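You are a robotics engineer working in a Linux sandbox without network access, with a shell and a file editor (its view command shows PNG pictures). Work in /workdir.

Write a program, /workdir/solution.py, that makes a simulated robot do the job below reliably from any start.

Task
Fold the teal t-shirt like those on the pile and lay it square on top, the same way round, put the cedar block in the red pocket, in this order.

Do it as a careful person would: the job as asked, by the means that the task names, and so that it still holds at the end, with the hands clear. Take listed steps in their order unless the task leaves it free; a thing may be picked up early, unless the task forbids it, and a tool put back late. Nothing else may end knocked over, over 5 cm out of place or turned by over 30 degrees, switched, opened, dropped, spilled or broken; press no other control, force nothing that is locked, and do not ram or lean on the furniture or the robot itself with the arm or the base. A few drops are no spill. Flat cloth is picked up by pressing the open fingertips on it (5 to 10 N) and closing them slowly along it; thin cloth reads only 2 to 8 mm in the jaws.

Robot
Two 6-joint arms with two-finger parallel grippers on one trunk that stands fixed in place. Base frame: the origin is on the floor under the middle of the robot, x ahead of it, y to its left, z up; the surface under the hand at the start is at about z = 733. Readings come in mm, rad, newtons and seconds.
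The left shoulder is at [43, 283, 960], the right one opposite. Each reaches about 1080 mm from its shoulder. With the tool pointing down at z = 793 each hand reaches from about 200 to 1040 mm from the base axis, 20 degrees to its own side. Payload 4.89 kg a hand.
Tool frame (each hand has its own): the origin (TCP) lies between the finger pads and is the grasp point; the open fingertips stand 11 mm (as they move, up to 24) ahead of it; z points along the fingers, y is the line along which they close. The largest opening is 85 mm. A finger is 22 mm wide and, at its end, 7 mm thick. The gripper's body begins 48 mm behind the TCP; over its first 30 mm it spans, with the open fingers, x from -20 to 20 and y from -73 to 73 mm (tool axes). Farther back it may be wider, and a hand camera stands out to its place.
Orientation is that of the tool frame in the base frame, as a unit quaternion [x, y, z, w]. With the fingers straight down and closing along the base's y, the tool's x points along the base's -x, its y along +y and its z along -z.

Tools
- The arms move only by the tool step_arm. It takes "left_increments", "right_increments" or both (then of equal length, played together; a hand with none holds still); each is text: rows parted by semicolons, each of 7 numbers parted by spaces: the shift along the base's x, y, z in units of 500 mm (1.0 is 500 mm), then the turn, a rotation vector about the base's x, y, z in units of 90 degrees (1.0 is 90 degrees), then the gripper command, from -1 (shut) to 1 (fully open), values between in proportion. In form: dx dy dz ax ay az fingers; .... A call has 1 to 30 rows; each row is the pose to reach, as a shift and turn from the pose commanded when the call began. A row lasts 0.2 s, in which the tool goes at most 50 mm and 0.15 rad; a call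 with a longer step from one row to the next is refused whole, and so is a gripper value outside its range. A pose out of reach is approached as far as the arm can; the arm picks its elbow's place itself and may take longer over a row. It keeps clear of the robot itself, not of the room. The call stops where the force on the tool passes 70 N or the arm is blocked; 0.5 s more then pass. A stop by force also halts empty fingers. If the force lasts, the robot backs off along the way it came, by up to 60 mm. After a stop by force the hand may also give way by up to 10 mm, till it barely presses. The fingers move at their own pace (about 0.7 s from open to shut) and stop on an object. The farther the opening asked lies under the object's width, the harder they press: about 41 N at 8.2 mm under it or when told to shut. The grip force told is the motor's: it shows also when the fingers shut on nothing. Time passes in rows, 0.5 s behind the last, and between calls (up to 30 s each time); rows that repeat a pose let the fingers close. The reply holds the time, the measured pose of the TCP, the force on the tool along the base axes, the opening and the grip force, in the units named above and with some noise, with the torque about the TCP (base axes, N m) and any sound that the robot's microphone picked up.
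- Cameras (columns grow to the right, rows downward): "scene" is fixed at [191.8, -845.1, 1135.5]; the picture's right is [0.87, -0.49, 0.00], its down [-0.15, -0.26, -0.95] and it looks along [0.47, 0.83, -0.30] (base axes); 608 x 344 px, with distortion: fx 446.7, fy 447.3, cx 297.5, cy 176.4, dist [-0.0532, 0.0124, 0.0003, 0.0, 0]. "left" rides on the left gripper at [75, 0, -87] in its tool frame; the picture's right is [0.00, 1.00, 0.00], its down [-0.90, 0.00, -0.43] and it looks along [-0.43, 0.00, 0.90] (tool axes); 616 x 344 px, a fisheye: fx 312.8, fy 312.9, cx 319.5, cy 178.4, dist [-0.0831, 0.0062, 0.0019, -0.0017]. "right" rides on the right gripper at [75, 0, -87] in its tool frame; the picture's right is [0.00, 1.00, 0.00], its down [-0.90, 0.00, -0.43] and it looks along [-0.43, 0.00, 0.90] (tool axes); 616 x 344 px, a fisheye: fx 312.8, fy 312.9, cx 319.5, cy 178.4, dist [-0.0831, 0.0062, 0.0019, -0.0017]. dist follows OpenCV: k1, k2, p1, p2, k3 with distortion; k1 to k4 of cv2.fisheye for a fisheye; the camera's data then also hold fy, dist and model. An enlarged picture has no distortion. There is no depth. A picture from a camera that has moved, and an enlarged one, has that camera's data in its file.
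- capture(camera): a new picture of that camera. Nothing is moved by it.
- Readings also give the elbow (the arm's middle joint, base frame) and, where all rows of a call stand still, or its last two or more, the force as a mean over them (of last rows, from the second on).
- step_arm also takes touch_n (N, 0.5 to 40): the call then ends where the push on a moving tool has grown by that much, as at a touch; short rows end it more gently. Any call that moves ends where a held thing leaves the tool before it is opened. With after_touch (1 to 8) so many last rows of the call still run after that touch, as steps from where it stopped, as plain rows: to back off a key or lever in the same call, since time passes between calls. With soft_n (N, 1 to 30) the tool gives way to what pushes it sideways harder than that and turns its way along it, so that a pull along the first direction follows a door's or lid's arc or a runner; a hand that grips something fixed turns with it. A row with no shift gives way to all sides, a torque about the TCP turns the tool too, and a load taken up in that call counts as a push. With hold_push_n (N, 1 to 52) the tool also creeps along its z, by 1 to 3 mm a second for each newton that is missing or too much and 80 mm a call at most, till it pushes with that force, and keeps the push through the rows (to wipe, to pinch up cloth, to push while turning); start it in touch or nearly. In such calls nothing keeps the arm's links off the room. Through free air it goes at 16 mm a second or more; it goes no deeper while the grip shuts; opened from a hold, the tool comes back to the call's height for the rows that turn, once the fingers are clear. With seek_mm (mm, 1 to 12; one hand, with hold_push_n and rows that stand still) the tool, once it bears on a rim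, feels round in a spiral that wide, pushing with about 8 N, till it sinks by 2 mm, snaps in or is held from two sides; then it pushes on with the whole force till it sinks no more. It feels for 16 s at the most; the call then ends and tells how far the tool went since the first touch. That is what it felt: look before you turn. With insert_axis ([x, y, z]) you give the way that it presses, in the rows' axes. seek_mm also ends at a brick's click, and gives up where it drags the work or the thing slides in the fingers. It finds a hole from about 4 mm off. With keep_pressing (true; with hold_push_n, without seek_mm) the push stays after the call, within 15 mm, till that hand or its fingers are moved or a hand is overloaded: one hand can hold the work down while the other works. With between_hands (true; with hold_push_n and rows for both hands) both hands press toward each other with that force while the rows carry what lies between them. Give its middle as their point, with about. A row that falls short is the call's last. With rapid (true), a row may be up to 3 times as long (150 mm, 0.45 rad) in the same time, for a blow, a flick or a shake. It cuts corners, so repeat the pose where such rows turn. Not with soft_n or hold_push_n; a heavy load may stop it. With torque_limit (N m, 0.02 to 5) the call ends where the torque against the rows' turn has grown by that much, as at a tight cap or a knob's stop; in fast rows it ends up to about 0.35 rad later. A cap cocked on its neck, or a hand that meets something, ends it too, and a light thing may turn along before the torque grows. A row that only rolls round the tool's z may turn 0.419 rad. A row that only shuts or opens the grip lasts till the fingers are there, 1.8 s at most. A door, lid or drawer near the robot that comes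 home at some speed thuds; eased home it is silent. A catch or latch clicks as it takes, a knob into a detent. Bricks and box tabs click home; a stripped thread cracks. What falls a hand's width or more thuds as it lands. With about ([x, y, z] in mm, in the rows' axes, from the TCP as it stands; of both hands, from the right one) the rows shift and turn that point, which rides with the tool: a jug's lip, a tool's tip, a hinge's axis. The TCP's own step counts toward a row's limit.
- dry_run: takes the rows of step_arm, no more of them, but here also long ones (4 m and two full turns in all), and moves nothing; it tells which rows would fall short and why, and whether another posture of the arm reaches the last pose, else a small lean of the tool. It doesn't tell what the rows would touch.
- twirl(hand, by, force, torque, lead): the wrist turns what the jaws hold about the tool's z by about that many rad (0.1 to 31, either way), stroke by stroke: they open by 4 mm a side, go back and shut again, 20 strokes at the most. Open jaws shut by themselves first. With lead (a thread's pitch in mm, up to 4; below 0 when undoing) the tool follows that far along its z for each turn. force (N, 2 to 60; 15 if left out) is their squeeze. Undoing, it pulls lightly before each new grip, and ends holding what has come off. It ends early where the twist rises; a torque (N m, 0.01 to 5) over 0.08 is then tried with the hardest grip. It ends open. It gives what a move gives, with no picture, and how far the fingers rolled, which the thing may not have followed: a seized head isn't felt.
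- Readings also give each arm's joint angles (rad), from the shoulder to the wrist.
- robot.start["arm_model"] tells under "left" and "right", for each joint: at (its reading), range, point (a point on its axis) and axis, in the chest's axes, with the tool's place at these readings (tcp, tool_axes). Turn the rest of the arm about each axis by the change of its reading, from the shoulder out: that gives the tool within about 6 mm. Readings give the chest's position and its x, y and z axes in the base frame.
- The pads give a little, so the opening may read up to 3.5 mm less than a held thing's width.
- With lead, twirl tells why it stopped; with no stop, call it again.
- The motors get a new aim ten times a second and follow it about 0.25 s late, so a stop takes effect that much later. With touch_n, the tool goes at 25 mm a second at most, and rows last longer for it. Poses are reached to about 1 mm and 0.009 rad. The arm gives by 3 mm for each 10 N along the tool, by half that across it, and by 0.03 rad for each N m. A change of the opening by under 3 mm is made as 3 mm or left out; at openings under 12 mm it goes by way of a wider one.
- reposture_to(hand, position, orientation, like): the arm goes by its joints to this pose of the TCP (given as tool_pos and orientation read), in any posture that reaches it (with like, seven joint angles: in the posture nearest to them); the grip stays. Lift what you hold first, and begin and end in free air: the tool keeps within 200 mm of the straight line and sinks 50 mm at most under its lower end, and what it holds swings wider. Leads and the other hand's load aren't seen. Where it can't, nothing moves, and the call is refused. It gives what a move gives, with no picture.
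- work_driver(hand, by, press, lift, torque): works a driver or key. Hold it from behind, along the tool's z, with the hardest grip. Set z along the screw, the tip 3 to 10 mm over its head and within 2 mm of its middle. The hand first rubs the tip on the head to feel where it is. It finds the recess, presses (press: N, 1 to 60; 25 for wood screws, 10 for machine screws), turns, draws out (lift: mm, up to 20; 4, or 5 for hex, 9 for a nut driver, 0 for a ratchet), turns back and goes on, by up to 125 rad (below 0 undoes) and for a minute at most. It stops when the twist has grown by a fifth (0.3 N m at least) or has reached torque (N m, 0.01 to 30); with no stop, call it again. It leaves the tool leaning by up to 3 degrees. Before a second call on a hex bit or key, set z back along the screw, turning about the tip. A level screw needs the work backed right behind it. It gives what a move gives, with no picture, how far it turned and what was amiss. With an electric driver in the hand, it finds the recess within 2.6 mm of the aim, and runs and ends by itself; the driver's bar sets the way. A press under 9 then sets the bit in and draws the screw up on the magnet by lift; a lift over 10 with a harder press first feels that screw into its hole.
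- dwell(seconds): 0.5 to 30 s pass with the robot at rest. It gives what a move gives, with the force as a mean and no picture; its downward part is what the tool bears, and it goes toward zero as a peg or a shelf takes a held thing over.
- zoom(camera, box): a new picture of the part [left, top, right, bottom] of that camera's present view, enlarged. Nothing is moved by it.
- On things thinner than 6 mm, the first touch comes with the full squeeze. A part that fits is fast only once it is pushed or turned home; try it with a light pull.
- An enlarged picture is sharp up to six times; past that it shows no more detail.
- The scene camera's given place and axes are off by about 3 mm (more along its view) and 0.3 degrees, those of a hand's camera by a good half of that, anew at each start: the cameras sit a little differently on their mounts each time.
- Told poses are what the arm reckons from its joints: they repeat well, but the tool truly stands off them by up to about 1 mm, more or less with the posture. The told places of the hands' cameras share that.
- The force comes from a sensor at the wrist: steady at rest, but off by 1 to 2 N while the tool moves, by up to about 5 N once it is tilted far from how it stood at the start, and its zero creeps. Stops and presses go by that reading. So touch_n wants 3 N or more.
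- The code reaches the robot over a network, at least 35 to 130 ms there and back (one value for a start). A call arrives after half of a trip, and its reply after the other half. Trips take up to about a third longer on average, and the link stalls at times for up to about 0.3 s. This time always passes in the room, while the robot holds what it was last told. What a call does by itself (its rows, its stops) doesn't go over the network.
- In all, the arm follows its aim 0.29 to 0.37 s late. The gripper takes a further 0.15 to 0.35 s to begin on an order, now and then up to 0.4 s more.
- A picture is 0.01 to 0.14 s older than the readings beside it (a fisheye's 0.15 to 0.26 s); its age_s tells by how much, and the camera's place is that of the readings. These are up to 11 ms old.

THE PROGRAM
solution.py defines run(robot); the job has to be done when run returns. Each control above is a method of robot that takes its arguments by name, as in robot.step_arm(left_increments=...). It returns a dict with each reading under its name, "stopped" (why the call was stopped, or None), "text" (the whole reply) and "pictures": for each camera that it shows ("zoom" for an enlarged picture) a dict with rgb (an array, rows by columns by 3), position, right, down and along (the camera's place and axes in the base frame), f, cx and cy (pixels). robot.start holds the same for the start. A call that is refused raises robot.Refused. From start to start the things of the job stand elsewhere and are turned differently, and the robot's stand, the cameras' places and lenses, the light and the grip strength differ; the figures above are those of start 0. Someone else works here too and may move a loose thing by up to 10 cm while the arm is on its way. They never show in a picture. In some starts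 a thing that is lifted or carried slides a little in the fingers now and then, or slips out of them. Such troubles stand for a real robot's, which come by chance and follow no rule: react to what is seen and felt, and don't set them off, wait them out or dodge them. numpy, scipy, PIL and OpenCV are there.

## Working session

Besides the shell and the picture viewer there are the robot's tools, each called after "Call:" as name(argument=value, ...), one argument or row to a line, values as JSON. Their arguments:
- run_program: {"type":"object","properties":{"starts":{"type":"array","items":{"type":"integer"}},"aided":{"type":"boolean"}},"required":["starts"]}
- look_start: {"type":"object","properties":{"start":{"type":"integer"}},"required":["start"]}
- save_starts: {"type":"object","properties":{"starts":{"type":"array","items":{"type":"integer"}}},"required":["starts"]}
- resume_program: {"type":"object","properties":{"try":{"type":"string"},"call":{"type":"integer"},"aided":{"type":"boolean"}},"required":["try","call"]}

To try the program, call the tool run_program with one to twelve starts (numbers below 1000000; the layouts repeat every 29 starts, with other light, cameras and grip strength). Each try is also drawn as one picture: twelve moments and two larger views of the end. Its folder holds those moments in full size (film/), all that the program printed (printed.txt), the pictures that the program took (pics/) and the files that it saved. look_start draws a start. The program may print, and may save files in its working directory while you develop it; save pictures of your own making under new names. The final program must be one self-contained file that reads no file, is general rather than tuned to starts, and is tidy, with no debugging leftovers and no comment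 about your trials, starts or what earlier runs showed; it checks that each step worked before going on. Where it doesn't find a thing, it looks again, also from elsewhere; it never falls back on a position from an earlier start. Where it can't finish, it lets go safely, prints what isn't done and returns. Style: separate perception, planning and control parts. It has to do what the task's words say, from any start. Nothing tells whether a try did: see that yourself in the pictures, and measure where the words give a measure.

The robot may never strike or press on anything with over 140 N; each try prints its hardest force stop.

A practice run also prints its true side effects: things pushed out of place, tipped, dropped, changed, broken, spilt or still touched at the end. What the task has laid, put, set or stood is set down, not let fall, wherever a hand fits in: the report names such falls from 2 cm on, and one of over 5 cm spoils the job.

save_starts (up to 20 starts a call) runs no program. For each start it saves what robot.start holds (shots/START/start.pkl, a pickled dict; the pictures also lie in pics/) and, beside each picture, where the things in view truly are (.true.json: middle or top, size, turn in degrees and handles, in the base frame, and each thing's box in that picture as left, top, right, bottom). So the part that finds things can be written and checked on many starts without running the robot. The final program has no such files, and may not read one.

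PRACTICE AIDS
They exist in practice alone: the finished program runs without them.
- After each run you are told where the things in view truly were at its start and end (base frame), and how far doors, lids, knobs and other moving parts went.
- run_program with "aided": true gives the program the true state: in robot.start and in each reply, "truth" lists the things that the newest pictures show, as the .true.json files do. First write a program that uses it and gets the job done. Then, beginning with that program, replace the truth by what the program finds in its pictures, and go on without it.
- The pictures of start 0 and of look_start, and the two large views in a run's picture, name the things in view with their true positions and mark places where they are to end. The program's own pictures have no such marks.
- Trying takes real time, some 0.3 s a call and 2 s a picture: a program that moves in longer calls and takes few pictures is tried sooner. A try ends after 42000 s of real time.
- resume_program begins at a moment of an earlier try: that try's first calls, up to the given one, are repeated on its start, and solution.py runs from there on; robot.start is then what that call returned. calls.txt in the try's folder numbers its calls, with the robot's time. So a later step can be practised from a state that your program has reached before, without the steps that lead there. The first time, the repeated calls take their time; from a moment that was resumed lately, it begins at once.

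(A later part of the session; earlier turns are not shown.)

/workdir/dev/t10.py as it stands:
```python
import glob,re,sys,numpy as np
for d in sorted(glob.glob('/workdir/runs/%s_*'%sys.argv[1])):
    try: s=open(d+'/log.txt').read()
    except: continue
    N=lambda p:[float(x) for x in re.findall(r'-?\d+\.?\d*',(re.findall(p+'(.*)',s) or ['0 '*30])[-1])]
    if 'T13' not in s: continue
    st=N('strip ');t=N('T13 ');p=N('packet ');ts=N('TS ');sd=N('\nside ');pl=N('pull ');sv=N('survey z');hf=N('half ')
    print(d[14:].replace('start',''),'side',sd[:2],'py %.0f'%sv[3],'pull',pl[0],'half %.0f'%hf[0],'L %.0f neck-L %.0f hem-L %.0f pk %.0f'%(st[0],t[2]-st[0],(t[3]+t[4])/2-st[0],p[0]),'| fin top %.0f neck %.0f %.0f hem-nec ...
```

Call:
run_program(
  starts=[310,125,290,304,123,320,321,322,323,325,327,329],
  aided=true,
)

```text
start 310: the program ran to its end; ended at 328 s after 177 calls; force stops 0; side effects: none; picture: runs/023_start310/film.png
truly, at the start (base frame, mm): teal t-shirt middle [663.0, 73.0, 724.0], its own corners (two of the hem, then the upper outer ends) [[889.0, -94.0, 723.0], [886.0, 236.0, 723.0], [537.0, 315.0, 723.0], [669.0, -42.0, 741.0]], the middle of its top edge [459.0, 60.0, 723.0], 96% lying open; cedar block middle [717.0, -253.0, 735.0], turned -154.0 degrees; red pocket top [441.0, 450.0, 726.0], turned -90.0 degrees; folded teal t-shirt middle [614.0, 484.0, 755.0]; numbering press knob middle [760.0, -373.0, 796.0], turned to -0.0 degrees (shut 0.0, open 18.0); folded teal t-shirt middle [608.0, 490.0, 735.0]; keeping tray middle [575.0, 489.0, 729.0], turned -90.0 degrees; shallow basket middle [534.0, -339.0, 746.0], turned -90.0 degrees; postal scale tare key middle [934.0, -13.0, 743.0], slid to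 -0.0 (shut 0.0, open 3.0); numbering press middle [764.0, -373.0, 764.0], turned -90.0 degrees; postage printer print key middle [1028.0, -166.0, 851.0], slid to -0.0 (shut 0.0, open 3.0); desk right top drawer middle [567.0, -206.0, 568.0], slid to 0.0 (shut 0.0, open 360.0); sleeved postcard middle [823.0, 426.0, 722.0], turned 91.0 degrees; postage printer middle [1041.0, -166.0, 783.0], turned -90.0 degrees; library seal press lever middle [749.0, 777.0, 854.0], turned to -0.0 degrees (shut 0.0, open 26.0); lot ticket middle [825.0, 596.0, 722.0], turned -92.0 degrees
truly, at the end (base frame, mm): teal t-shirt middle [599.0, 490.0, 768.0], its own corners (two of the hem, then the upper outer ends) [[713.0, 532.0, 762.0], [718.0, 455.0, 763.0], [620.0, 553.0, 773.0], [585.0, 449.0, 766.0]], the middle of its top edge [708.0, 486.0, 769.0], 26% lying open; cedar block middle [439.0, 449.0, 743.0], turned 0.0 degrees; red pocket top [441.0, 450.0, 726.0], turned -90.0 degrees; shallow basket middle [534.0, -339.0, 746.0], turned -90.0 degrees; folded teal t-shirt middle [614.0, 484.0, 750.0]; keeping tray middle [575.0, 489.0, 729.0], turned -90.0 degrees; folded teal t-shirt middle [608.0, 490.0, 733.0]; numbering press knob middle [760.0, -373.0, 796.0], turned to -0.0 degrees (shut 0.0, open 18.0); numbering press middle [764.0, -373.0, 764.0], turned -90.0 degrees; sleeved postcard middle [823.0, 426.0, 722.0], turned 91.0 degrees
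truly, parts that move: numbering press knob turns from 0 (shut) to 18 (open) degrees: -0 at the start, -0 to -0 on the way, -0 at the end; postal scale tare key slides from 0 (shut) to 3 (open) mm: -0 at the start, -0 to -0 on the way, -0 at the end; postage printer print key slides from 0 (shut) to 3 (open) mm: -0 at the start, -0 to -0 on the way, -0 at the end; desk right top drawer slides from 0 (shut) to 360 (open) mm: 0 at the start, 0 to 0 on the way, 0 at the end; library seal press lever turns from 0 (shut) to 26 (open) degrees: -0 at the start, -0 to -0 on the way, -0 at the end; desk right second drawer slides from 0 (shut) to 360 (open) mm: 0 at the start, 0 to 0 on the way, 0 at the end; sleeve heat sealer bar turns from 0 (shut) to 24 (open) degrees: -0 at the start, -0 to -0 on the way, -0 at the end; library seal press seal die slides from 0 (shut) to 16 (open) mm: -0 at the start, -0 to -0 on the way, -0 at the end

start 125: the program ran to its end; ended at 300 s after 163 calls; force stops 0; side effects: none; picture: runs/023_start125/film.png
truly, at the start (base frame, mm): teal t-shirt middle [781.0, -103.0, 732.0], its own corners (two of the hem, then the upper outer ends) [[1017.0, -264.0, 732.0], [1009.0, 69.0, 732.0], [661.0, 147.0, 733.0], [672.0, -358.0, 733.0]], the middle of its top edge [578.0, -107.0, 732.0], 100% lying open; cedar block middle [850.0, -427.0, 744.0], turned 146.0 degrees; red pocket top [615.0, 284.0, 735.0], turned -93.0 degrees; folded teal t-shirt middle [790.0, 309.0, 764.0]; keeping tray middle [751.0, 316.0, 738.0], turned -93.0 degrees; folded teal t-shirt middle [784.0, 315.0, 744.0]; shallow basket middle [617.0, -491.0, 755.0], turned -96.0 degrees; numbering press knob middle [839.0, -548.0, 805.0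], turned to -0.0 degrees (shut 0.0, open 18.0); numbering press middle [843.0, -548.0, 773.0], turned -96.0 degrees; sleeved postcard middle [982.0, 241.0, 731.0], turned -95.0 degrees; lot ticket middle [1001.0, 410.0, 731.0], turned -98.0 degrees; library seal press lever middle [944.0, 598.0, 863.0], turned to -0.0 degrees (shut 0.0, open 26.0); desk right top drawer middle [664.0, -362.0, 577.0], slid to 0.0 (shut 0.0, open 360.0)
truly, at the end (base frame, mm): teal t-shirt middle [777.0, 314.0, 775.0], its own corners (two of the hem, then the upper outer ends) [[891.0, 340.0, 772.0], [879.0, 269.0, 773.0], [788.0, 353.0, 773.0], [797.0, 247.0, 781.0]], the middle of its top edge [886.0, 300.0, 774.0], 25% lying open; cedar block middle [615.0, 285.0, 752.0], turned 176.0 degrees; red pocket top [615.0, 284.0, 735.0], turned -93.0 degrees; shallow basket middle [617.0, -491.0, 755.0], turned -96.0 degrees; keeping tray middle [751.0, 316.0, 738.0], turned -93.0 degrees; folded teal t-shirt middle [789.0, 309.0, 758.0]; folded teal t-shirt middle [784.0, 315.0, 742.0]; numbering press knob middle [839.0, -548.0, 805.0], turned to -0.0 degrees (shut 0.0, open 18.0)
truly, parts that move: numbering press knob turns from 0 (shut) to 18 (open) degrees: -0 at the start, -0 to -0 on the way, -0 at the end; library seal press lever turns from 0 (shut) to 26 (open) degrees: -0 at the start, -0 to -0 on the way, -0 at the end; desk right top drawer slides from 0 (shut) to 360 (open) mm: 0 at the start, 0 to 0 on the way, 0 at the end; postal scale tare key slides from 0 (shut) to 3 (open) mm: -0 at the start, -0 to -0 on the way, -0 at the end; desk right second drawer slides from 0 (shut) to 360 (open) mm: 0 at the start, 0 to 0 on the way, 0 at the end; postage printer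 print key slides from 0 (shut) to 3 (open) mm: -0 at the start, -0 to -0 on the way, -0 at the end; library seal press seal die slides from 0 (shut) to 16 (open) mm: -0 at the start, -0 to -0 on the way, -0 at the end; sleeve heat sealer bar turns from 0 (shut) to 24 (open) degrees: -0 at the start, -0 to -0 on the way, -0 at the end

start 290: the program ran to its end; ended at 326 s after 179 calls; force stops 0; side effects: none; picture: runs/023_start290/film.png
truly, at the start (base frame, mm): teal t-shirt middle [723.0, -76.0, 735.0], its own corners (two of the hem, then the upper outer ends) [[936.0, -265.0, 734.0], [920.0, 31.0, 734.0], [638.0, 187.0, 735.0], [582.0, -314.0, 735.0]], the middle of its top edge [521.0, -54.0, 734.0], 100% lying open; cedar block middle [792.0, -404.0, 747.0], turned 161.0 degrees; red pocket top [553.0, 334.0, 738.0], turned -95.0 degrees; shallow basket middle [552.0, -463.0, 758.0], turned -97.0 degrees; numbering press knob middle [773.0, -522.0, 808.0], turned to -0.0 degrees (shut 0.0, open 18.0); keeping tray middle [690.0, 362.0, 741.0], turned -95.0 degrees; folded teal t-shirt middle [728.0, 354.0, 766.0]; folded teal t-shirt middle [723.0, 360.0, 746.0]; numbering press middle [777.0, -523.0, 776.0], turned -97.0 degrees
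truly, at the end (base frame, mm): teal t-shirt middle [718.0, 356.0, 778.0], its own corners (two of the hem, then the upper outer ends) [[833.0, 392.0, 774.0], [832.0, 312.0, 773.0], [741.0, 401.0, 777.0], [732.0, 294.0, 782.0]], the middle of its top edge [826.0, 345.0, 779.0], 28% lying open; cedar block middle [554.0, 333.0, 755.0], turned 174.0 degrees; red pocket top [553.0, 334.0, 738.0], turned -95.0 degrees; shallow basket middle [552.0, -463.0, 758.0], turned -97.0 degrees; keeping tray middle [690.0, 362.0, 741.0], turned -95.0 degrees; folded teal t-shirt middle [728.0, 354.0, 760.0]; folded teal t-shirt middle [723.0, 360.0, 745.0]; numbering press knob middle [773.0, -522.0, 808.0], turned to -0.0 degrees (shut 0.0, open 18.0); numbering press middle [777.0, -523.0, 776.0], turned -97.0 degrees; desk right top drawer middle [600.0, -334.0, 580.0], slid to 0.0 (shut 0.0, open 360.0)
truly, parts that move: numbering press knob turns from 0 (shut) to 18 (open) degrees: -0 at the start, -0 to -0 on the way, -0 at the end; library seal press lever turns from 0 (shut) to 26 (open) degrees: -0 at the start, -0 to -0 on the way, -0 at the end; postal scale tare key slides from 0 (shut) to 3 (open) mm: -0 at the start, -0 to -0 on the way, -0 at the end; postage printer print key slides from 0 (shut) to 3 (open) mm: -0 at the start, -0 to -0 on the way, -0 at the end; desk right top drawer slides from 0 (shut) to 360 (open) mm: 0 at the start, 0 to 0 on the way, 0 at the end; desk right second drawer slides from 0 (shut) to 360 (open) mm: 0 at the start, 0 to 0 on the way, 0 at the end; sleeve heat sealer bar turns from 0 (shut) to 24 (open) degrees: -0 at the start, -0 to -0 on the way, -0 at the end; library seal press seal die slides from 0 (shut) to 16 (open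) mm: -0 at the start, -0 to -0 on the way, -0 at the end

start 304: the program ran to its end; ended at 332 s after 185 calls; force stops 0; side effects: none; picture: runs/023_start304/film.png
truly, at the start (base frame, mm): teal t-shirt middle [704.0, 25.0, 734.0], its own corners (two of the hem, then the upper outer ends) [[936.0, -142.0, 733.0], [936.0, 191.0, 734.0], [590.0, 277.0, 735.0], [589.0, -228.0, 735.0]], the middle of its top edge [501.0, 25.0, 733.0], 100% lying open; cedar block middle [762.0, -290.0, 746.0], turned -171.0 degrees; red pocket top [481.0, 413.0, 737.0], turned -89.0 degrees; folded teal t-shirt middle [654.0, 451.0, 765.0]; folded teal t-shirt middle [647.0, 457.0, 745.0]; keeping tray middle [615.0, 455.0, 740.0], turned -89.0 degrees; sleeved postcard middle [856.0, 392.0, 732.0], turned -87.0 degrees; shallow basket middle [595.0, -384.0, 757.0], turned -88.0 degrees; lot ticket middle [851.0, 562.0, 732.0], turned -90.0 degrees; numbering press knob middle [823.0, -409.0, 807.0], turned to -0.0 degrees (shut 0.0, open 18.0); library seal press lever middle [769.0, 740.0, 864.0], turned to -0.0 degrees (shut 0.0, open 26.0); numbering press middle [826.0, -409.0, 775.0], turned -88.0 degrees; library seal press seal die middle [796.0, 740.0, 790.0], slid to -0.0 (shut 0.0, open 16.0)
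truly, at the end (base frame, mm): teal t-shirt middle [638.0, 448.0, 775.0], its own corners (two of the hem, then the upper outer ends) [[767.0, 483.0, 779.0], [759.0, 409.0, 770.0], [642.0, 501.0, 774.0], [660.0, 383.0, 780.0]], the middle of its top edge [740.0, 451.0, 777.0], 26% lying open; cedar block middle [481.0, 413.0, 754.0], turned 180.0 degrees; red pocket top [481.0, 410.0, 737.0], turned -89.0 degrees; shallow basket middle [595.0, -384.0, 757.0], turned -88.0 degrees; folded teal t-shirt middle [652.0, 449.0, 757.0]; keeping tray middle [614.0, 453.0, 740.0], turned -89.0 degrees; folded teal t-shirt middle [646.0, 455.0, 743.0]; numbering press knob middle [823.0, -409.0, 807.0], turned to -0.0 degrees (shut 0.0, open 18.0); numbering press middle [826.0, -409.0, 775.0], turned -88.0 degrees; sleeved postcard middle [856.0, 392.0, 732.0], turned -87.0 degrees
truly, parts that move: numbering press knob turns from 0 (shut) to 18 (open) degrees: -0 at the start, -0 to -0 on the way, -0 at the end; library seal press lever turns from 0 (shut) to 26 (open) degrees: -0 at the start, -0 to -0 on the way, -0 at the end; library seal press seal die slides from 0 (shut) to 16 (open) mm: -0 at the start, -0 to -0 on the way, -0 at the end; postal scale tare key slides from 0 (shut) to 3 (open) mm: -0 at the start, -0 to -0 on the way, -0 at the end; postage printer print key slides from 0 (shut) to 3 (open) mm: -0 at the start, -0 to -0 on the way, -0 at the end; desk right top drawer slides from 0 (shut) to 360 (open) mm: 0 at the start, 0 to 0 on the way, 0 at the end; desk right second drawer slides from 0 (shut) to 360 (open) mm: 0 at the start, 0 to 0 on the way, 0 at the end; sleeve heat sealer bar turns from 0 (shut) to 24 (open) degrees: -0 at the start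, -0 to -0 on the way, -0 at the end

start 123: the program ran to its end; ended at 348 s after 192 calls; force stops 0; side effects: none; picture: runs/023_start123/film.png
truly, at the start (base frame, mm): teal t-shirt middle [844.0, -64.0, 738.0], its own corners (two of the hem, then the upper outer ends) [[1069.0, -240.0, 737.0], [1083.0, 93.0, 738.0], [740.0, 193.0, 738.0], [719.0, -311.0, 738.0]], the middle of its top edge [642.0, -56.0, 737.0], 100% lying open; cedar block middle [889.0, -389.0, 749.0], turned -177.0 degrees; red pocket top [661.0, 294.0, 740.0], turned -92.0 degrees; keeping tray middle [796.0, 329.0, 743.0], turned -92.0 degrees; folded teal t-shirt middle [835.0, 323.0, 769.0]; folded teal t-shirt middle [829.0, 329.0, 749.0]; shallow basket middle [698.0, -460.0, 760.0], turned -94.0 degrees
truly, at the end (base frame, mm): teal t-shirt middle [820.0, 317.0, 779.0], its own corners (two of the hem, then the upper outer ends) [[925.0, 348.0, 773.0], [916.0, 279.0, 773.0], [844.0, 368.0, 779.0], [847.0, 240.0, 784.0]], the middle of its top edge [939.0, 294.0, 777.0], 28% lying open; cedar block middle [658.0, 291.0, 757.0], turned -180.0 degrees; red pocket top [660.0, 294.0, 740.0], turned -92.0 degrees; shallow basket middle [698.0, -460.0, 760.0], turned -94.0 degrees; keeping tray middle [796.0, 329.0, 743.0], turned -92.0 degrees; folded teal t-shirt middle [835.0, 323.0, 761.0]; folded teal t-shirt middle [829.0, 329.0, 747.0]
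truly, parts that move: postal scale tare key slides from 0 (shut) to 3 (open) mm: -0 at the start, -0 to -0 on the way, -0 at the end; numbering press knob turns from 0 (shut) to 18 (open) degrees: -0 at the start, -0 to -0 on the way, -0 at the end; library seal press lever turns from 0 (shut) to 26 (open) degrees: -0 at the start, -0 to -0 on the way, -0 at the end; postage printer print key slides from 0 (shut) to 3 (open) mm: -0 at the start, -0 to -0 on the way, -0 at the end; desk right top drawer slides from 0 (shut) to 360 (open) mm: 0 at the start, 0 to 0 on the way, 0 at the end; desk right second drawer slides from 0 (shut) to 360 (open) mm: 0 at the start, 0 to 0 on the way, 0 at the end; sleeve heat sealer bar turns from 0 (shut) to 24 (open) degrees: -0 at the start, -0 to -0 on the way, -0 at the end; library seal press seal die slides from 0 (shut) to 16 (open) mm: -0 at the start, -0 to -0 on the way, -0 at the end

start 320: the program ran to its end; ended at 309 s after 162 calls; force stops 0; side effects: none; picture: runs/023_start320/film.png
truly, at the start (base frame, mm): teal t-shirt middle [726.0, 53.0, 739.0], its own corners (two of the hem, then the upper outer ends) [[968.0, -98.0, 738.0], [946.0, 234.0, 739.0], [595.0, 298.0, 740.0], [627.0, -206.0, 740.0]], the middle of its top edge [523.0, 40.0, 738.0], 100% lying open; cedar block middle [836.0, -271.0, 751.0], turned -175.0 degrees; red pocket top [513.0, 403.0, 742.0], turned -87.0 degrees; folded teal t-shirt middle [684.0, 448.0, 770.0]; folded teal t-shirt middle [678.0, 453.0, 750.0]; keeping tray middle [645.0, 450.0, 745.0], turned -87.0 degrees; sleeved postcard middle [888.0, 417.0, 737.0], turned -89.0 degrees; shallow basket middle [605.0, -351.0, 762.0], turned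 -90.0 degrees; numbering press knob middle [832.0, -383.0, 812.0], turned to -0.0 degrees (shut 0.0, open 18.0); lot ticket middle [888.0, 587.0, 737.0], turned -92.0 degrees; numbering press middle [835.0, -383.0, 780.0], turned -90.0 degrees; library seal press lever middle [811.0, 767.0, 869.0], turned to -0.0 degrees (shut 0.0, open 26.0); desk right top drawer middle [637.0, -217.0, 583.0], slid to 0.0 (shut 0.0, open 360.0)
truly, at the end (base frame, mm): teal t-shirt middle [668.0, 449.0, 783.0], its own corners (two of the hem, then the upper outer ends) [[781.0, 493.0, 779.0], [771.0, 397.0, 774.0], [660.0, 502.0, 781.0], [704.0, 393.0, 792.0]], the middle of its top edge [778.0, 457.0, 781.0], 25% lying open; cedar block middle [519.0, 364.0, 764.0], turned -173.0 degrees; red pocket top [513.0, 403.0, 742.0], turned -87.0 degrees; shallow basket middle [605.0, -351.0, 762.0], turned -90.0 degrees; keeping tray middle [645.0, 450.0, 745.0], turned -87.0 degrees; folded teal t-shirt middle [684.0, 448.0, 765.0]; folded teal t-shirt middle [678.0, 453.0, 749.0]; numbering press knob middle [832.0, -383.0, 812.0], turned to -0.0 degrees (shut 0.0, open 18.0); numbering press middle [835.0, -383.0, 780.0], turned -90.0 degrees
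truly, parts that move: numbering press knob turns from 0 (shut) to 18 (open) degrees: -0 at the start, -0 to -0 on the way, -0 at the end; library seal press lever turns from 0 (shut) to 26 (open) degrees: -0 at the start, -0 to -0 on the way, -0 at the end; desk right top drawer slides from 0 (shut) to 360 (open) mm: 0 at the start, 0 to 0 on the way, 0 at the end; postage printer print key slides from 0 (shut) to 3 (open) mm: -0 at the start, -0 to -0 on the way, -0 at the end; postal scale tare key slides from 0 (shut) to 3 (open) mm: -0 at the start, -0 to -0 on the way, -0 at the end; sleeve heat sealer bar turns from 0 (shut) to 24 (open) degrees: -0 at the start, -0 to -0 on the way, -0 at the end; library seal press seal die slides from 0 (shut) to 16 (open) mm: -0 at the start, -0 to -0 on the way, -0 at the end

start 321: the program ran to its end; ended at 314 s after 171 calls; force stops 0; side effects: none; picture: runs/023_start321/film.png
truly, at the start (base frame, mm): teal t-shirt middle [741.0, -45.0, 742.0], its own corners (two of the hem, then the upper outer ends) [[942.0, -243.0, 741.0], [993.0, 87.0, 741.0], [653.0, 210.0, 741.0], [584.0, -263.0, 741.0]], the middle of its top edge [552.0, -36.0, 741.0], 100% lying open; cedar block middle [783.0, -365.0, 753.0], turned 159.0 degrees; red pocket top [578.0, 368.0, 744.0], turned -97.0 degrees; numbering press knob middle [799.0, -486.0, 814.0], turned to -0.0 degrees (shut 0.0, open 18.0); shallow basket middle [578.0, -428.0, 764.0], turned -97.0 degrees; numbering press middle [803.0, -486.0, 782.0], turned -97.0 degrees; folded teal t-shirt middle [754.0, 384.0, 773.0]; keeping tray middle [716.0, 393.0, 747.0], turned -97.0 degrees; folded teal t-shirt middle [749.0, 390.0, 753.0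]
truly, at the end (base frame, mm): teal t-shirt middle [740.0, 386.0, 783.0], its own corners (two of the hem, then the upper outer ends) [[864.0, 425.0, 783.0], [847.0, 344.0, 776.0], [752.0, 443.0, 782.0], [762.0, 321.0, 786.0]], the middle of its top edge [847.0, 379.0, 787.0], 26% lying open; cedar block middle [577.0, 368.0, 761.0], turned 174.0 degrees; red pocket top [578.0, 368.0, 744.0], turned -97.0 degrees; shallow basket middle [578.0, -428.0, 764.0], turned -97.0 degrees; keeping tray middle [716.0, 393.0, 747.0], turned -97.0 degrees; folded teal t-shirt middle [754.0, 384.0, 765.0]; folded teal t-shirt middle [749.0, 390.0, 750.0]; numbering press knob middle [799.0, -486.0, 814.0], turned to -0.0 degrees (shut 0.0, open 18.0); numbering press middle [803.0, -486.0, 782.0], turned -97.0 degrees
truly, parts that move: numbering press knob turns from 0 (shut) to 18 (open) degrees: -0 at the start, -0 to -0 on the way, -0 at the end; postal scale tare key slides from 0 (shut) to 3 (open) mm: -0 at the start, -0 to -0 on the way, -0 at the end; library seal press lever turns from 0 (shut) to 26 (open) degrees: -0 at the start, -0 to -0 on the way, -0 at the end; postage printer print key slides from 0 (shut) to 3 (open) mm: -0 at the start, -0 to -0 on the way, -0 at the end; desk right top drawer slides from 0 (shut) to 360 (open) mm: 0 at the start, 0 to 0 on the way, 0 at the end; desk right second drawer slides from 0 (shut) to 360 (open) mm: 45.1 at the start, 45.1 to 45.1 on the way, 45.1 at the end; sleeve heat sealer bar turns from 0 (shut) to 24 (open) degrees: -0 at the start, -0 to -0 on the way, -0 at the end; library seal press seal die slides from 0 (shut) to 16 (open) mm: -0 at the start, -0 to -0 on the way, -0 at the end

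start 322: the program ran to its end; ended at 354 s after 186 calls; force stops 0; side effects: none; picture: runs/023_start322/film.png
truly, at the start (base frame, mm): teal t-shirt middle [829.0, -24.0, 733.0], its own corners (two of the hem, then the upper outer ends) [[1049.0, -205.0, 733.0], [1071.0, 127.0, 733.0], [731.0, 236.0, 734.0], [698.0, -268.0, 734.0]], the middle of its top edge [626.0, -10.0, 732.0], 100% lying open; cedar block middle [896.0, -345.0, 745.0], turned 177.0 degrees; red pocket top [637.0, 373.0, 736.0], turned -92.0 degrees; folded teal t-shirt middle [811.0, 404.0, 764.0]; keeping tray middle [773.0, 409.0, 739.0], turned -92.0 degrees; shallow basket middle [686.0, -435.0, 756.0], turned -93.0 degrees; folded teal t-shirt middle [805.0, 409.0, 745.0]; numbering press knob middle [912.0, -466.0, 806.0], turned to -0.0 degrees (shut 0.0, open 18.0); desk right top drawer middle [726.0, -290.0, 578.0], slid to 0.0 (shut 0.0, open 360.0); sleeved postcard middle [1010.0, 330.0, 732.0], turned -92.0 degrees
truly, at the end (base frame, mm): teal t-shirt middle [801.0, 404.0, 774.0], its own corners (two of the hem, then the upper outer ends) [[912.0, 431.0, 770.0], [905.0, 376.0, 770.0], [801.0, 455.0, 782.0], [835.0, 331.0, 773.0]], the middle of its top edge [916.0, 391.0, 771.0], 25% lying open; cedar block middle [634.0, 372.0, 753.0], turned 180.0 degrees; red pocket top [637.0, 373.0, 736.0], turned -92.0 degrees; shallow basket middle [686.0, -435.0, 756.0], turned -93.0 degrees; keeping tray middle [773.0, 409.0, 739.0], turned -92.0 degrees; folded teal t-shirt middle [811.0, 403.0, 757.0]; folded teal t-shirt middle [805.0, 409.0, 742.0]
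truly, parts that move: numbering press knob turns from 0 (shut) to 18 (open) degrees: -0 at the start, -0 to -0 on the way, -0 at the end; desk right top drawer slides from 0 (shut) to 360 (open) mm: 0 at the start, 0 to 0 on the way, 0 at the end; postal scale tare key slides from 0 (shut) to 3 (open) mm: -0 at the start, -0 to -0 on the way, -0 at the end; desk right second drawer slides from 0 (shut) to 360 (open) mm: 26.4 at the start, 26.4 to 26.4 on the way, 26.4 at the end; library seal press lever turns from 0 (shut) to 26 (open) degrees: -0 at the start, -0 to -0 on the way, -0 at the end; library seal press seal die slides from 0 (shut) to 16 (open) mm: -0 at the start, -0 to -0 on the way, -0 at the end; postage printer print key slides from 0 (shut) to 3 (open) mm: -0 at the start, -0 to -0 on the way, -0 at the end; sleeve heat sealer bar turns from 0 (shut) to 24 (open) degrees: -0 at the start, -0 to -0 on the way, -0 at the end

start 323: the program ran to its end; ended at 305 s after 163 calls; force stops 0; side effects: none; picture: runs/023_start323/film.png
truly, at the start (base frame, mm): teal t-shirt middle [784.0, 34.0, 723.0], its own corners (two of the hem, then the upper outer ends) [[552.0, 198.0, 722.0], [555.0, -135.0, 723.0], [908.0, -208.0, 723.0], [903.0, 278.0, 722.0]], the middle of its top edge [972.0, 45.0, 722.0], 100% lying open; cedar block middle [859.0, -292.0, 735.0], turned 176.0 degrees; red pocket top [580.0, 411.0, 726.0], turned -96.0 degrees; folded teal t-shirt middle [756.0, 429.0, 754.0]; keeping tray middle [718.0, 437.0, 729.0], turned -96.0 degrees; folded teal t-shirt middle [750.0, 435.0, 734.0]; shallow basket middle [622.0, -364.0, 746.0], turned -94.0 degrees
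truly, at the end (base frame, mm): teal t-shirt middle [742.0, 428.0, 764.0], its own corners (two of the hem, then the upper outer ends) [[864.0, 453.0, 760.0], [858.0, 401.0, 766.0], [759.0, 481.0, 767.0], [738.0, 375.0, 761.0]], the middle of its top edge [848.0, 418.0, 770.0], 25% lying open; cedar block middle [578.0, 385.0, 743.0], turned 171.0 degrees; red pocket top [580.0, 411.0, 726.0], turned -96.0 degrees; shallow basket middle [622.0, -364.0, 746.0], turned -94.0 degrees; keeping tray middle [718.0, 437.0, 729.0], turned -96.0 degrees; folded teal t-shirt middle [756.0, 429.0, 747.0]; folded teal t-shirt middle [750.0, 435.0, 732.0]; numbering press knob middle [846.0, -412.0, 796.0], turned to -0.0 degrees (shut 0.0, open 18.0); numbering press middle [850.0, -412.0, 764.0], turned -94.0 degrees
truly, parts that move: numbering press knob turns from 0 (shut) to 18 (open) degrees: -0 at the start, -0 to -0 on the way, -0 at the end; desk right top drawer slides from 0 (shut) to 360 (open) mm: 26.9 at the start, 26.9 to 26.9 on the way, 26.9 at the end; postal scale tare key slides from 0 (shut) to 3 (open) mm: -0 at the start, -0 to -0 on the way, -0 at the end; library seal press lever turns from 0 (shut) to 26 (open) degrees: -0 at the start, -0 to -0 on the way, -0 at the end; postage printer print key slides from 0 (shut) to 3 (open) mm: -0 at the start, -0 to -0 on the way, -0 at the end; desk right second drawer slides from 0 (shut) to 360 (open) mm: 66.9 at the start, 66.9 to 66.9 on the way, 66.9 at the end; sleeve heat sealer bar turns from 0 (shut) to 24 (open) degrees: -0 at the start, -0 to -0 on the way, -0 at the end; library seal press seal die slides from 0 (shut) to 16 (open) mm: -0 at the start, -0 to -0 on the way, -0 at the end

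start 325: the program ran to its end; ended at 345 s after 185 calls; force stops 0; side effects: none; picture: runs/023_start325/film.png
truly, at the start (base frame, mm): teal t-shirt middle [711.0, 52.0, 733.0], its own corners (two of the hem, then the upper outer ends) [[513.0, 67.0, 750.0], [513.0, -153.0, 732.0], [870.0, -173.0, 733.0], [772.0, 322.0, 733.0]], the middle of its top edge [908.0, 92.0, 732.0], 100% lying open; cedar block middle [798.0, -257.0, 744.0], turned 179.0 degrees; red pocket top [452.0, 399.0, 735.0], turned -84.0 degrees; folded teal t-shirt middle [620.0, 452.0, 764.0]; keeping tray middle [581.0, 452.0, 738.0], turned -84.0 degrees; folded teal t-shirt middle [614.0, 457.0, 744.0]; shallow basket middle [626.0, -364.0, 755.0], turned -83.0 degrees; sleeved postcard middle [814.0, 432.0, 731.0], turned -82.0 degrees; numbering press knob middle [855.0, -369.0, 806.0], turned to -0.0 degrees (shut 0.0, open 18.0)
truly, at the end (base frame, mm): teal t-shirt middle [608.0, 450.0, 778.0], its own corners (two of the hem, then the upper outer ends) [[713.0, 503.0, 773.0], [744.0, 425.0, 781.0], [616.0, 516.0, 784.0], [606.0, 437.0, 777.0]], the middle of its top edge [715.0, 463.0, 778.0], 26% lying open; cedar block middle [451.0, 398.0, 752.0], turned -174.0 degrees; red pocket top [452.0, 399.0, 735.0], turned -84.0 degrees; folded teal t-shirt middle [620.0, 452.0, 759.0]; shallow basket middle [626.0, -364.0, 755.0], turned -83.0 degrees; keeping tray middle [581.0, 452.0, 738.0], turned -84.0 degrees; folded teal t-shirt middle [614.0, 457.0, 743.0]; numbering press knob middle [855.0, -369.0, 806.0], turned to -0.0 degrees (shut 0.0, open 18.0); sleeved postcard middle [814.0, 432.0, 731.0], turned -82.0 degrees; numbering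 press middle [858.0, -369.0, 773.0], turned -83.0 degrees
truly, parts that move: numbering press knob turns from 0 (shut) to 18 (open) degrees: -0 at the start, -0 to -0 on the way, -0 at the end; postage printer print key slides from 0 (shut) to 3 (open) mm: -0 at the start, -0 to -0 on the way, -0 at the end; postal scale tare key slides from 0 (shut) to 3 (open) mm: -0 at the start, -0 to -0 on the way, -0 at the end; desk right top drawer slides from 0 (shut) to 360 (open) mm: 52.7 at the start, 52.7 to 52.7 on the way, 52.7 at the end; library seal press lever turns from 0 (shut) to 26 (open) degrees: -0 at the start, -0 to -0 on the way, -0 at the end; library seal press seal die slides from 0 (shut) to 16 (open) mm: -0 at the start, -0 to -0 on the way, -0 at the end; sleeve heat sealer bar turns from 0 (shut) to 24 (open) degrees: -0 at the start, -0 to -0 on the way, -0 at the end

start 327: the program ran to its end; ended at 339 s after 184 calls; force stops 0; side effects: none; picture: runs/023_start327/film.png
truly, at the start (base frame, mm): teal t-shirt middle [712.0, 48.0, 735.0], its own corners (two of the hem, then the upper outer ends) [[476.0, 195.0, 733.0], [494.0, -138.0, 733.0], [865.0, -141.0, 733.0], [821.0, 292.0, 734.0]], the middle of its top edge [898.0, 57.0, 755.0], 95% lying open; cedar block middle [754.0, -291.0, 745.0], turned -172.0 degrees; red pocket top [515.0, 431.0, 736.0], turned -93.0 degrees; numbering press knob middle [772.0, -407.0, 806.0], turned to -0.0 degrees (shut 0.0, open 18.0); folded teal t-shirt middle [690.0, 458.0, 765.0]; numbering press middle [776.0, -407.0, 774.0], turned -94.0 degrees; keeping tray middle [651.0, 465.0, 739.0], turned -93.0 degrees; folded teal t-shirt middle [684.0, 464.0, 745.0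]; shallow basket middle [548.0, -358.0, 756.0], turned -94.0 degrees; postage printer print key middle [1053.0, -218.0, 861.0], slid to -0.0 (shut 0.0, open 3.0); sleeved postcard middle [889.0, 386.0, 732.0], turned -93.0 degrees; postage printer middle [1066.0, -219.0, 794.0], turned -94.0 degrees; postal scale tare key middle [970.0, -59.0, 753.0], slid to -0.0 (shut 0.0, open 3.0); postcard bundle middle [1062.0, -434.0, 764.0], turned -87.0 degrees; postcard bundle middle [1072.0, -445.0, 786.0], turned -113.0 degrees; desk right top drawer middle [590.0, -227.0, 578.0], slid to 0.0 (shut 0.0, open 360.0)
truly, at the end (base frame, mm): teal t-shirt middle [677.0, 464.0, 776.0], its own corners (two of the hem, then the upper outer ends) [[788.0, 513.0, 771.0], [741.0, 370.0, 780.0], [684.0, 520.0, 774.0], [710.0, 401.0, 787.0]], the middle of its top edge [793.0, 468.0, 776.0], 26% lying open; cedar block middle [514.0, 432.0, 753.0], turned 178.0 degrees; red pocket top [515.0, 431.0, 736.0], turned -93.0 degrees; shallow basket middle [548.0, -358.0, 756.0], turned -94.0 degrees; keeping tray middle [651.0, 465.0, 739.0], turned -93.0 degrees; folded teal t-shirt middle [689.0, 459.0, 757.0]; numbering press knob middle [772.0, -407.0, 806.0], turned to -0.0 degrees (shut 0.0, open 18.0); folded teal t-shirt middle [684.0, 464.0, 742.0]; numbering press middle [776.0, -407.0, 774.0], turned -94.0 degrees
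truly, parts that move: numbering press knob turns from 0 (shut) to 18 (open) degrees: -0 at the start, -0 to -0 on the way, -0 at the end; postage printer print key slides from 0 (shut) to 3 (open) mm: -0 at the start, -0 to -0 on the way, -0 at the end; postal scale tare key slides from 0 (shut) to 3 (open) mm: -0 at the start, -0 to -0 on the way, -0 at the end; desk right top drawer slides from 0 (shut) to 360 (open) mm: 0 at the start, 0 to 0 on the way, 0 at the end; library seal press lever turns from 0 (shut) to 26 (open) degrees: -0 at the start, -0 to -0 on the way, -0 at the end; sleeve heat sealer bar turns from 0 (shut) to 24 (open) degrees: -0 at the start, -0 to -0 on the way, -0 at the end; library seal press seal die slides from 0 (shut) to 16 (open) mm: -0 at the start, -0 to -0 on the way, -0 at the end

start 329: the program ran to its end; ended at 344 s after 186 calls; force stops 0; side effects: none; picture: runs/023_start329/film.png
truly, at the start (base frame, mm): teal t-shirt middle [816.0, 201.0, 739.0], its own corners (two of the hem, then the upper outer ends) [[552.0, 310.0, 738.0], [628.0, -14.0, 739.0], [985.0, -19.0, 740.0], [870.0, 473.0, 740.0]], the middle of its top edge [1013.0, 247.0, 738.0], 100% lying open; cedar block middle [884.0, -111.0, 751.0], turned -174.0 degrees; red pocket top [574.0, 548.0, 742.0], turned -85.0 degrees; shallow basket middle [719.0, -215.0, 762.0], turned -85.0 degrees; keeping tray middle [704.0, 599.0, 745.0], turned -85.0 degrees; folded teal t-shirt middle [743.0, 599.0, 770.0]; folded teal t-shirt middle [736.0, 604.0, 750.0]
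truly, at the end (base frame, mm): teal t-shirt middle [727.0, 607.0, 780.0], its own corners (two of the hem, then the upper outer ends) [[838.0, 646.0, 779.0], [848.0, 572.0, 776.0], [730.0, 639.0, 779.0], [748.0, 549.0, 784.0]], the middle of its top edge [834.0, 617.0, 779.0], 25% lying open; cedar block middle [572.0, 548.0, 759.0], turned -175.0 degrees; red pocket top [574.0, 548.0, 742.0], turned -85.0 degrees; shallow basket middle [719.0, -215.0, 762.0], turned -85.0 degrees; keeping tray middle [704.0, 599.0, 745.0], turned -85.0 degrees; folded teal t-shirt middle [742.0, 599.0, 763.0]; folded teal t-shirt middle [736.0, 604.0, 748.0]
truly, parts that move: numbering press knob turns from 0 (shut) to 18 (open) degrees: -0 at the start, -0 to -0 on the way, -0 at the end; desk right top drawer slides from 0 (shut) to 360 (open) mm: 0 at the start, 0 to 0 on the way, 0 at the end; postal scale tare key slides from 0 (shut) to 3 (open) mm: -0 at the start, -0 to -0 on the way, -0 at the end; desk right second drawer slides from 0 (shut) to 360 (open) mm: 0 at the start, 0 to 0 on the way, 0 at the end; library seal press lever turns from 0 (shut) to 26 (open) degrees: -0 at the start, -0 to -0 on the way, -0 at the end; library seal press seal die slides from 0 (shut) to 16 (open) mm: -0 at the start, -0 to -0 on the way, -0 at the end; postage printer print key slides from 0 (shut) to 3 (open) mm: -0 at the start, -0 to -0 on the way, -0 at the end; sleeve heat sealer bar turns from 0 (shut) to 24 (open) degrees: -0 at the start, -0 to -0 on the way, -0 at the end
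```

```bash
cd /workdir; python3 dev/show.py -2,-1 '^(var|TS|TR|PR|half|packet|stack|tray)'; python3 dev/t10.py 023; python3 dev/t11.py 023 | tail -3
```

```text
# 123 var (carry_block left -4); half 82.0 turn 2.1; packet 207.4 194.0; stack dz 14.0 15.0 -3.0 5.0 18.0; TS mid 3 top 21 c -5 -6 neck 114 -27 hem 99 27 91 -42 cor 96 -103 116 54 -95 89 -102 -72; TRinjected 657.3 226.2 775.9; TROUBLE move_block_on injected slip t313 move_block_on>carry_block>_follow; tray -67.5 0.5 0.82; tray -2.5 3.5 0.65; 
# 125 var (carry_block right 0.7); half 80.7 turn -0.4; packet 201.9 183.5; stack dz 12.0 7.0 3.0 4.0 1.0; TS mid 5 top 23 c -4 -1 neck 106 -10 hem 109 30 100 -41 cor -93 -83 100 -79 105 70 -90 91; TRinjected 716.5 -142.1 770.0; TROUBLE move_block_on injected slip t254 move_block_on>carry_block>_follow; tray 1.5 0.5 0.60; 
# 290 var (carry_block left 0.4); half 88.5 turn -0.4; packet 222.9 192.0; stack dz 14.0 7.0 7.0 5.0 11.0; TS mid 6 top 21 c -2 -2 neck 107 -4 hem 110 43 115 -37 cor -91 -92 100 -92 96 84 -96 88; TRinjected 534.4 96.3 772.2; TROUBLE move_block_on injected slip t289 move_block_on>carry_block>_follow; tray 0.0 0.0 0.45; 
# 304 var (carry_block left -6); half 80.7 turn 0.3; packet 225.0 180.5; stack dz 14.0 11.0 -3.0 5.0 5.0; TS mid 3 top 20 c -8 -4 neck 93 -5 hem 121 26 111 -49 cor -98 -92 89 -77 85 81 -102 87; TRinjected 486.4 304.7 771.4; TROUBLE move_block_on injected slip t294 move_block_on>carry_block>_follow; tray None; tray None; TRsink left 13.0 -0.9 -0.5 2.2; tray 3.5 0.0 0.50; 
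# 310 var (carry_block right 0.3); half 88.2 turn 0.7; packet 226.9 187.7; stack dz 18.0 7.0 5.0 5.0 4.0; TS mid 7 top 24 c -4 3 neck 105 -2 hem 111 44 115 -33 cor 95 -82 122 49 -88 96 -98 -91; TRinjected 715.0 -168.1 760.7; TROUBLE move_block_on injected slip t261 move_block_on>carry_block>_follow; tray 0.5 2.5 0.26; 
# 320 var (carry_block left -3); half 77.7 turn 0.1; packet 211.1 188.4; stack dz 16.0 -2.0 -0.0 6.0 1.0; TS mid 7 top 26 c -7 -1 neck 103 -1 hem 109 35 92 -60 cor -93 -95 118 -53 95 79 -101 84; TRinjected 515.8 359.0 775.7; TROUBLE move_block_on injected slip t298 move_block_on>carry_block>_follow; tray -33.6 -5.1 0.46; 
# 321 var (moved right (20 90)); half 86.5 turn 0.2; packet 219.5 189.2; stack dz 14.0 7.0 5.0 4.0 7.0; TS mid 4 top 22 c -6 -2 neck 102 2 hem 114 50 105 -33 cor -96 -96 102 -77 87 88 -97 83; TROUBLE move_block_on the block has been moved t246 move_block_on>pick_block; tray -0.0 2.0 0.64; 
# 322 var (moved left (70 -60)); half 77.2 turn 1.4; packet 216.1 170.8; stack dz 16.0 10.0 -3.0 4.0 1.0; TS mid 3 top 23 c -2 -1 neck 113 -13 hem 109 27 103 -28 cor -95 -85 119 -67 111 68 -84 83; TROUBLE move_block_on the block has been moved t313 move_block_on>pick_block; tray 0.0 4.0 0.34; 
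# 323 var (carry_block left -2); half 93.6 turn 0.8; packet 222.3 182.7; stack dz 18.0 -1.0 -5.0 5.0 7.0; TS mid 4 top 22 c -5 -2 neck 102 -3 hem 115 34 113 -19 cor -91 -88 97 -80 96 75 -94 83; TRinjected 576.7 385.9 759.5; TROUBLE move_block_on injected slip t294 move_block_on>carry_block>_follow; tray -25.8 1.3 0.52; 
# 325 var (fold_second_side left 0.3); half 88.7 turn 0.8; TRinjected 536.3 256.2 762.3; TROUBLE fold_second_side injected slip t89 fold_second_side>_follow; half 85.4 turn 1.3; packet 221.1 187.0; stack dz 18.0 10.0 2.0 6.0 8.0; TS mid 7 top 22 c -1 -3 neck 107 -3 hem 109 37 131 -44 cor -81 -100 104 -83 107 67 -92 90; tray -1.0 2.0 0.63; 
# 327 var (fold_hem_up right 0.25); half 85.3 turn 0.2; TRinjected 614.8 -25.7 840.7; TROUBLE fold_hem_up injected slip t120 fold_hem_up>_follow; packet 202.0 189.7; stack dz 20.0 9.0 5.0 6.0 5.0; TS mid 5 top 26 c -3 2 neck 113 9 hem 106 54 63 -90 cor -83 -96 111 -70 99 86 -102 78; tray 1.0 2.0 0.34; 
# 329 var (lay_on_pile left 0.12); half 86.0 turn 0.3; packet 222.2 182.3; TRinjected 619.3 291.3 810.1; TROUBLE lay_on_pile injected slip t159 lay_on_pile>_follow; packet 218.5 178.5; stack dz 14.0 0.0 9.0 6.0 -0.0; TS mid 4 top 21 c -6 5 neck 101 4 hem 108 32 110 -43 cor -92 -80 93 -74 96 81 -88 98; tray 1.4 2.0 0.53; 
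023_123 side [-0.0, -1.0] py 323 pull 193.3 half 82 L 426 neck-L 10 hem-L 22 pk 207 | fin top 21 neck 114 -27 hem-neck -19 c -5 -6 r 2.9 l 2.9
023_125 side [0.0, -1.0] py 315 pull 140.0 half 81 L 428 neck-L -5 hem-L 3 pk 202 | fin top 23 neck 106 -10 hem-neck -2 c -4 -1 r 3.6 l 3.6
023_290 side [-0.1, -1.0] py 358 pull 120.0 half 88 L 432 neck-L -13 hem-L 18 pk 223 | fin top 21 neck 107 -4 hem-neck 6 c -2 -2 r 2.7 l 2.7
023_304 side [0.0, -1.0] py 454 pull 50.0 half 81 L 426 neck-L -16 hem-L 27 pk 225 | fin top 20 neck 93 -5 hem-neck 23 c -8 -4 l 4.3 r 3.2
023_310 side [-0.0, 1.0] py 487 pull 0.0 half 88 L 430 neck-L -16 hem-L 27 pk 227 | fin top 24 neck 105 -2 hem-neck 8 c -4 3 l 3.2 r 2.9
023_320 side [0.1, -1.0] py 450 pull 90.0 half 78 L 424 neck-L -12 hem-L 17 pk 211 | fin top 26 neck 103 -1 hem-neck -2 c -7 -1 l 2.7 r 3.1
023_321 side [-0.2, -1.0] py 387 pull 130.0 half 86 L 428 neck-L -16 hem-L 18 pk 220 | fin top 22 neck 102 2 hem-neck 8 c -6 -2 l 4.1 r 5.6
023_322 side [-0.1, -1.0] py 405 pull 190.1 half 77 L 419 neck-L -8 hem-L 24 pk 216 | fin top 23 neck 113 -13 hem-neck -7 c -2 -1 l 6.4 r 3.6
023_323 side [0.0, -1.0] py 430 pull 80.0 half 94 L 421 neck-L -13 hem-L 34 pk 222 | fin top 22 neck 102 -3 hem-neck 12 c -5 -2 l 6.8 r 5.2
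023_325 side [0.2, -1.0] py 453 pull 0.0 half 85 L 427 neck-L -14 hem-L 30 pk 221 | fin top 22 neck 107 -3 hem-neck 13 c -1 -3 l 6.6 r 4.7
023_327 side [-0.0, 1.0] py 462 pull 10.0 half 85 L 382 neck-L 1 hem-L -7 pk 202 | fin top 26 neck 113 9 hem-neck -28 c -3 2 l 4.2 r 2.3
023_329 side [-0.2, 1.0] py 603 pull 170.0 half 86 L 429 neck-L -46 hem-L -8 pk 218 | fin top 21 neck 101 4 hem-neck 8 c -6 5 l 9.3
023_321 [-4, 101, 89, 90, 88, 89, 89, 89, -88, -90, -89, -89, -90, -88, 2, -2]
023_322 [-3, 101, 82, 85, 84, 82, 85, 82, -81, -84, -81, -83, -84, -84, -13, -1]
023_323 [-8, 142, 90, 92, 94, 96, 95, 92, -89, -86, -89, -91, -91, -91, -3, -2]Traceback (most recent call last):
  File "/workdir/dev/t11.py", line 17, in <module>
    e=[[q[abs(q[:,0]-a)<4,1].max(),q[abs(q[:,0]-a)<4,1].min()] for a in (20,120,220,300,350,400)]
        ~~~~~~~~~~~~~~~~~~~~~~~~^^
    return umr_maximum(a, axis, None, out, keepdims, initial, where)
ValueError: zero-size array to reduction operation maximum which has no identity
```

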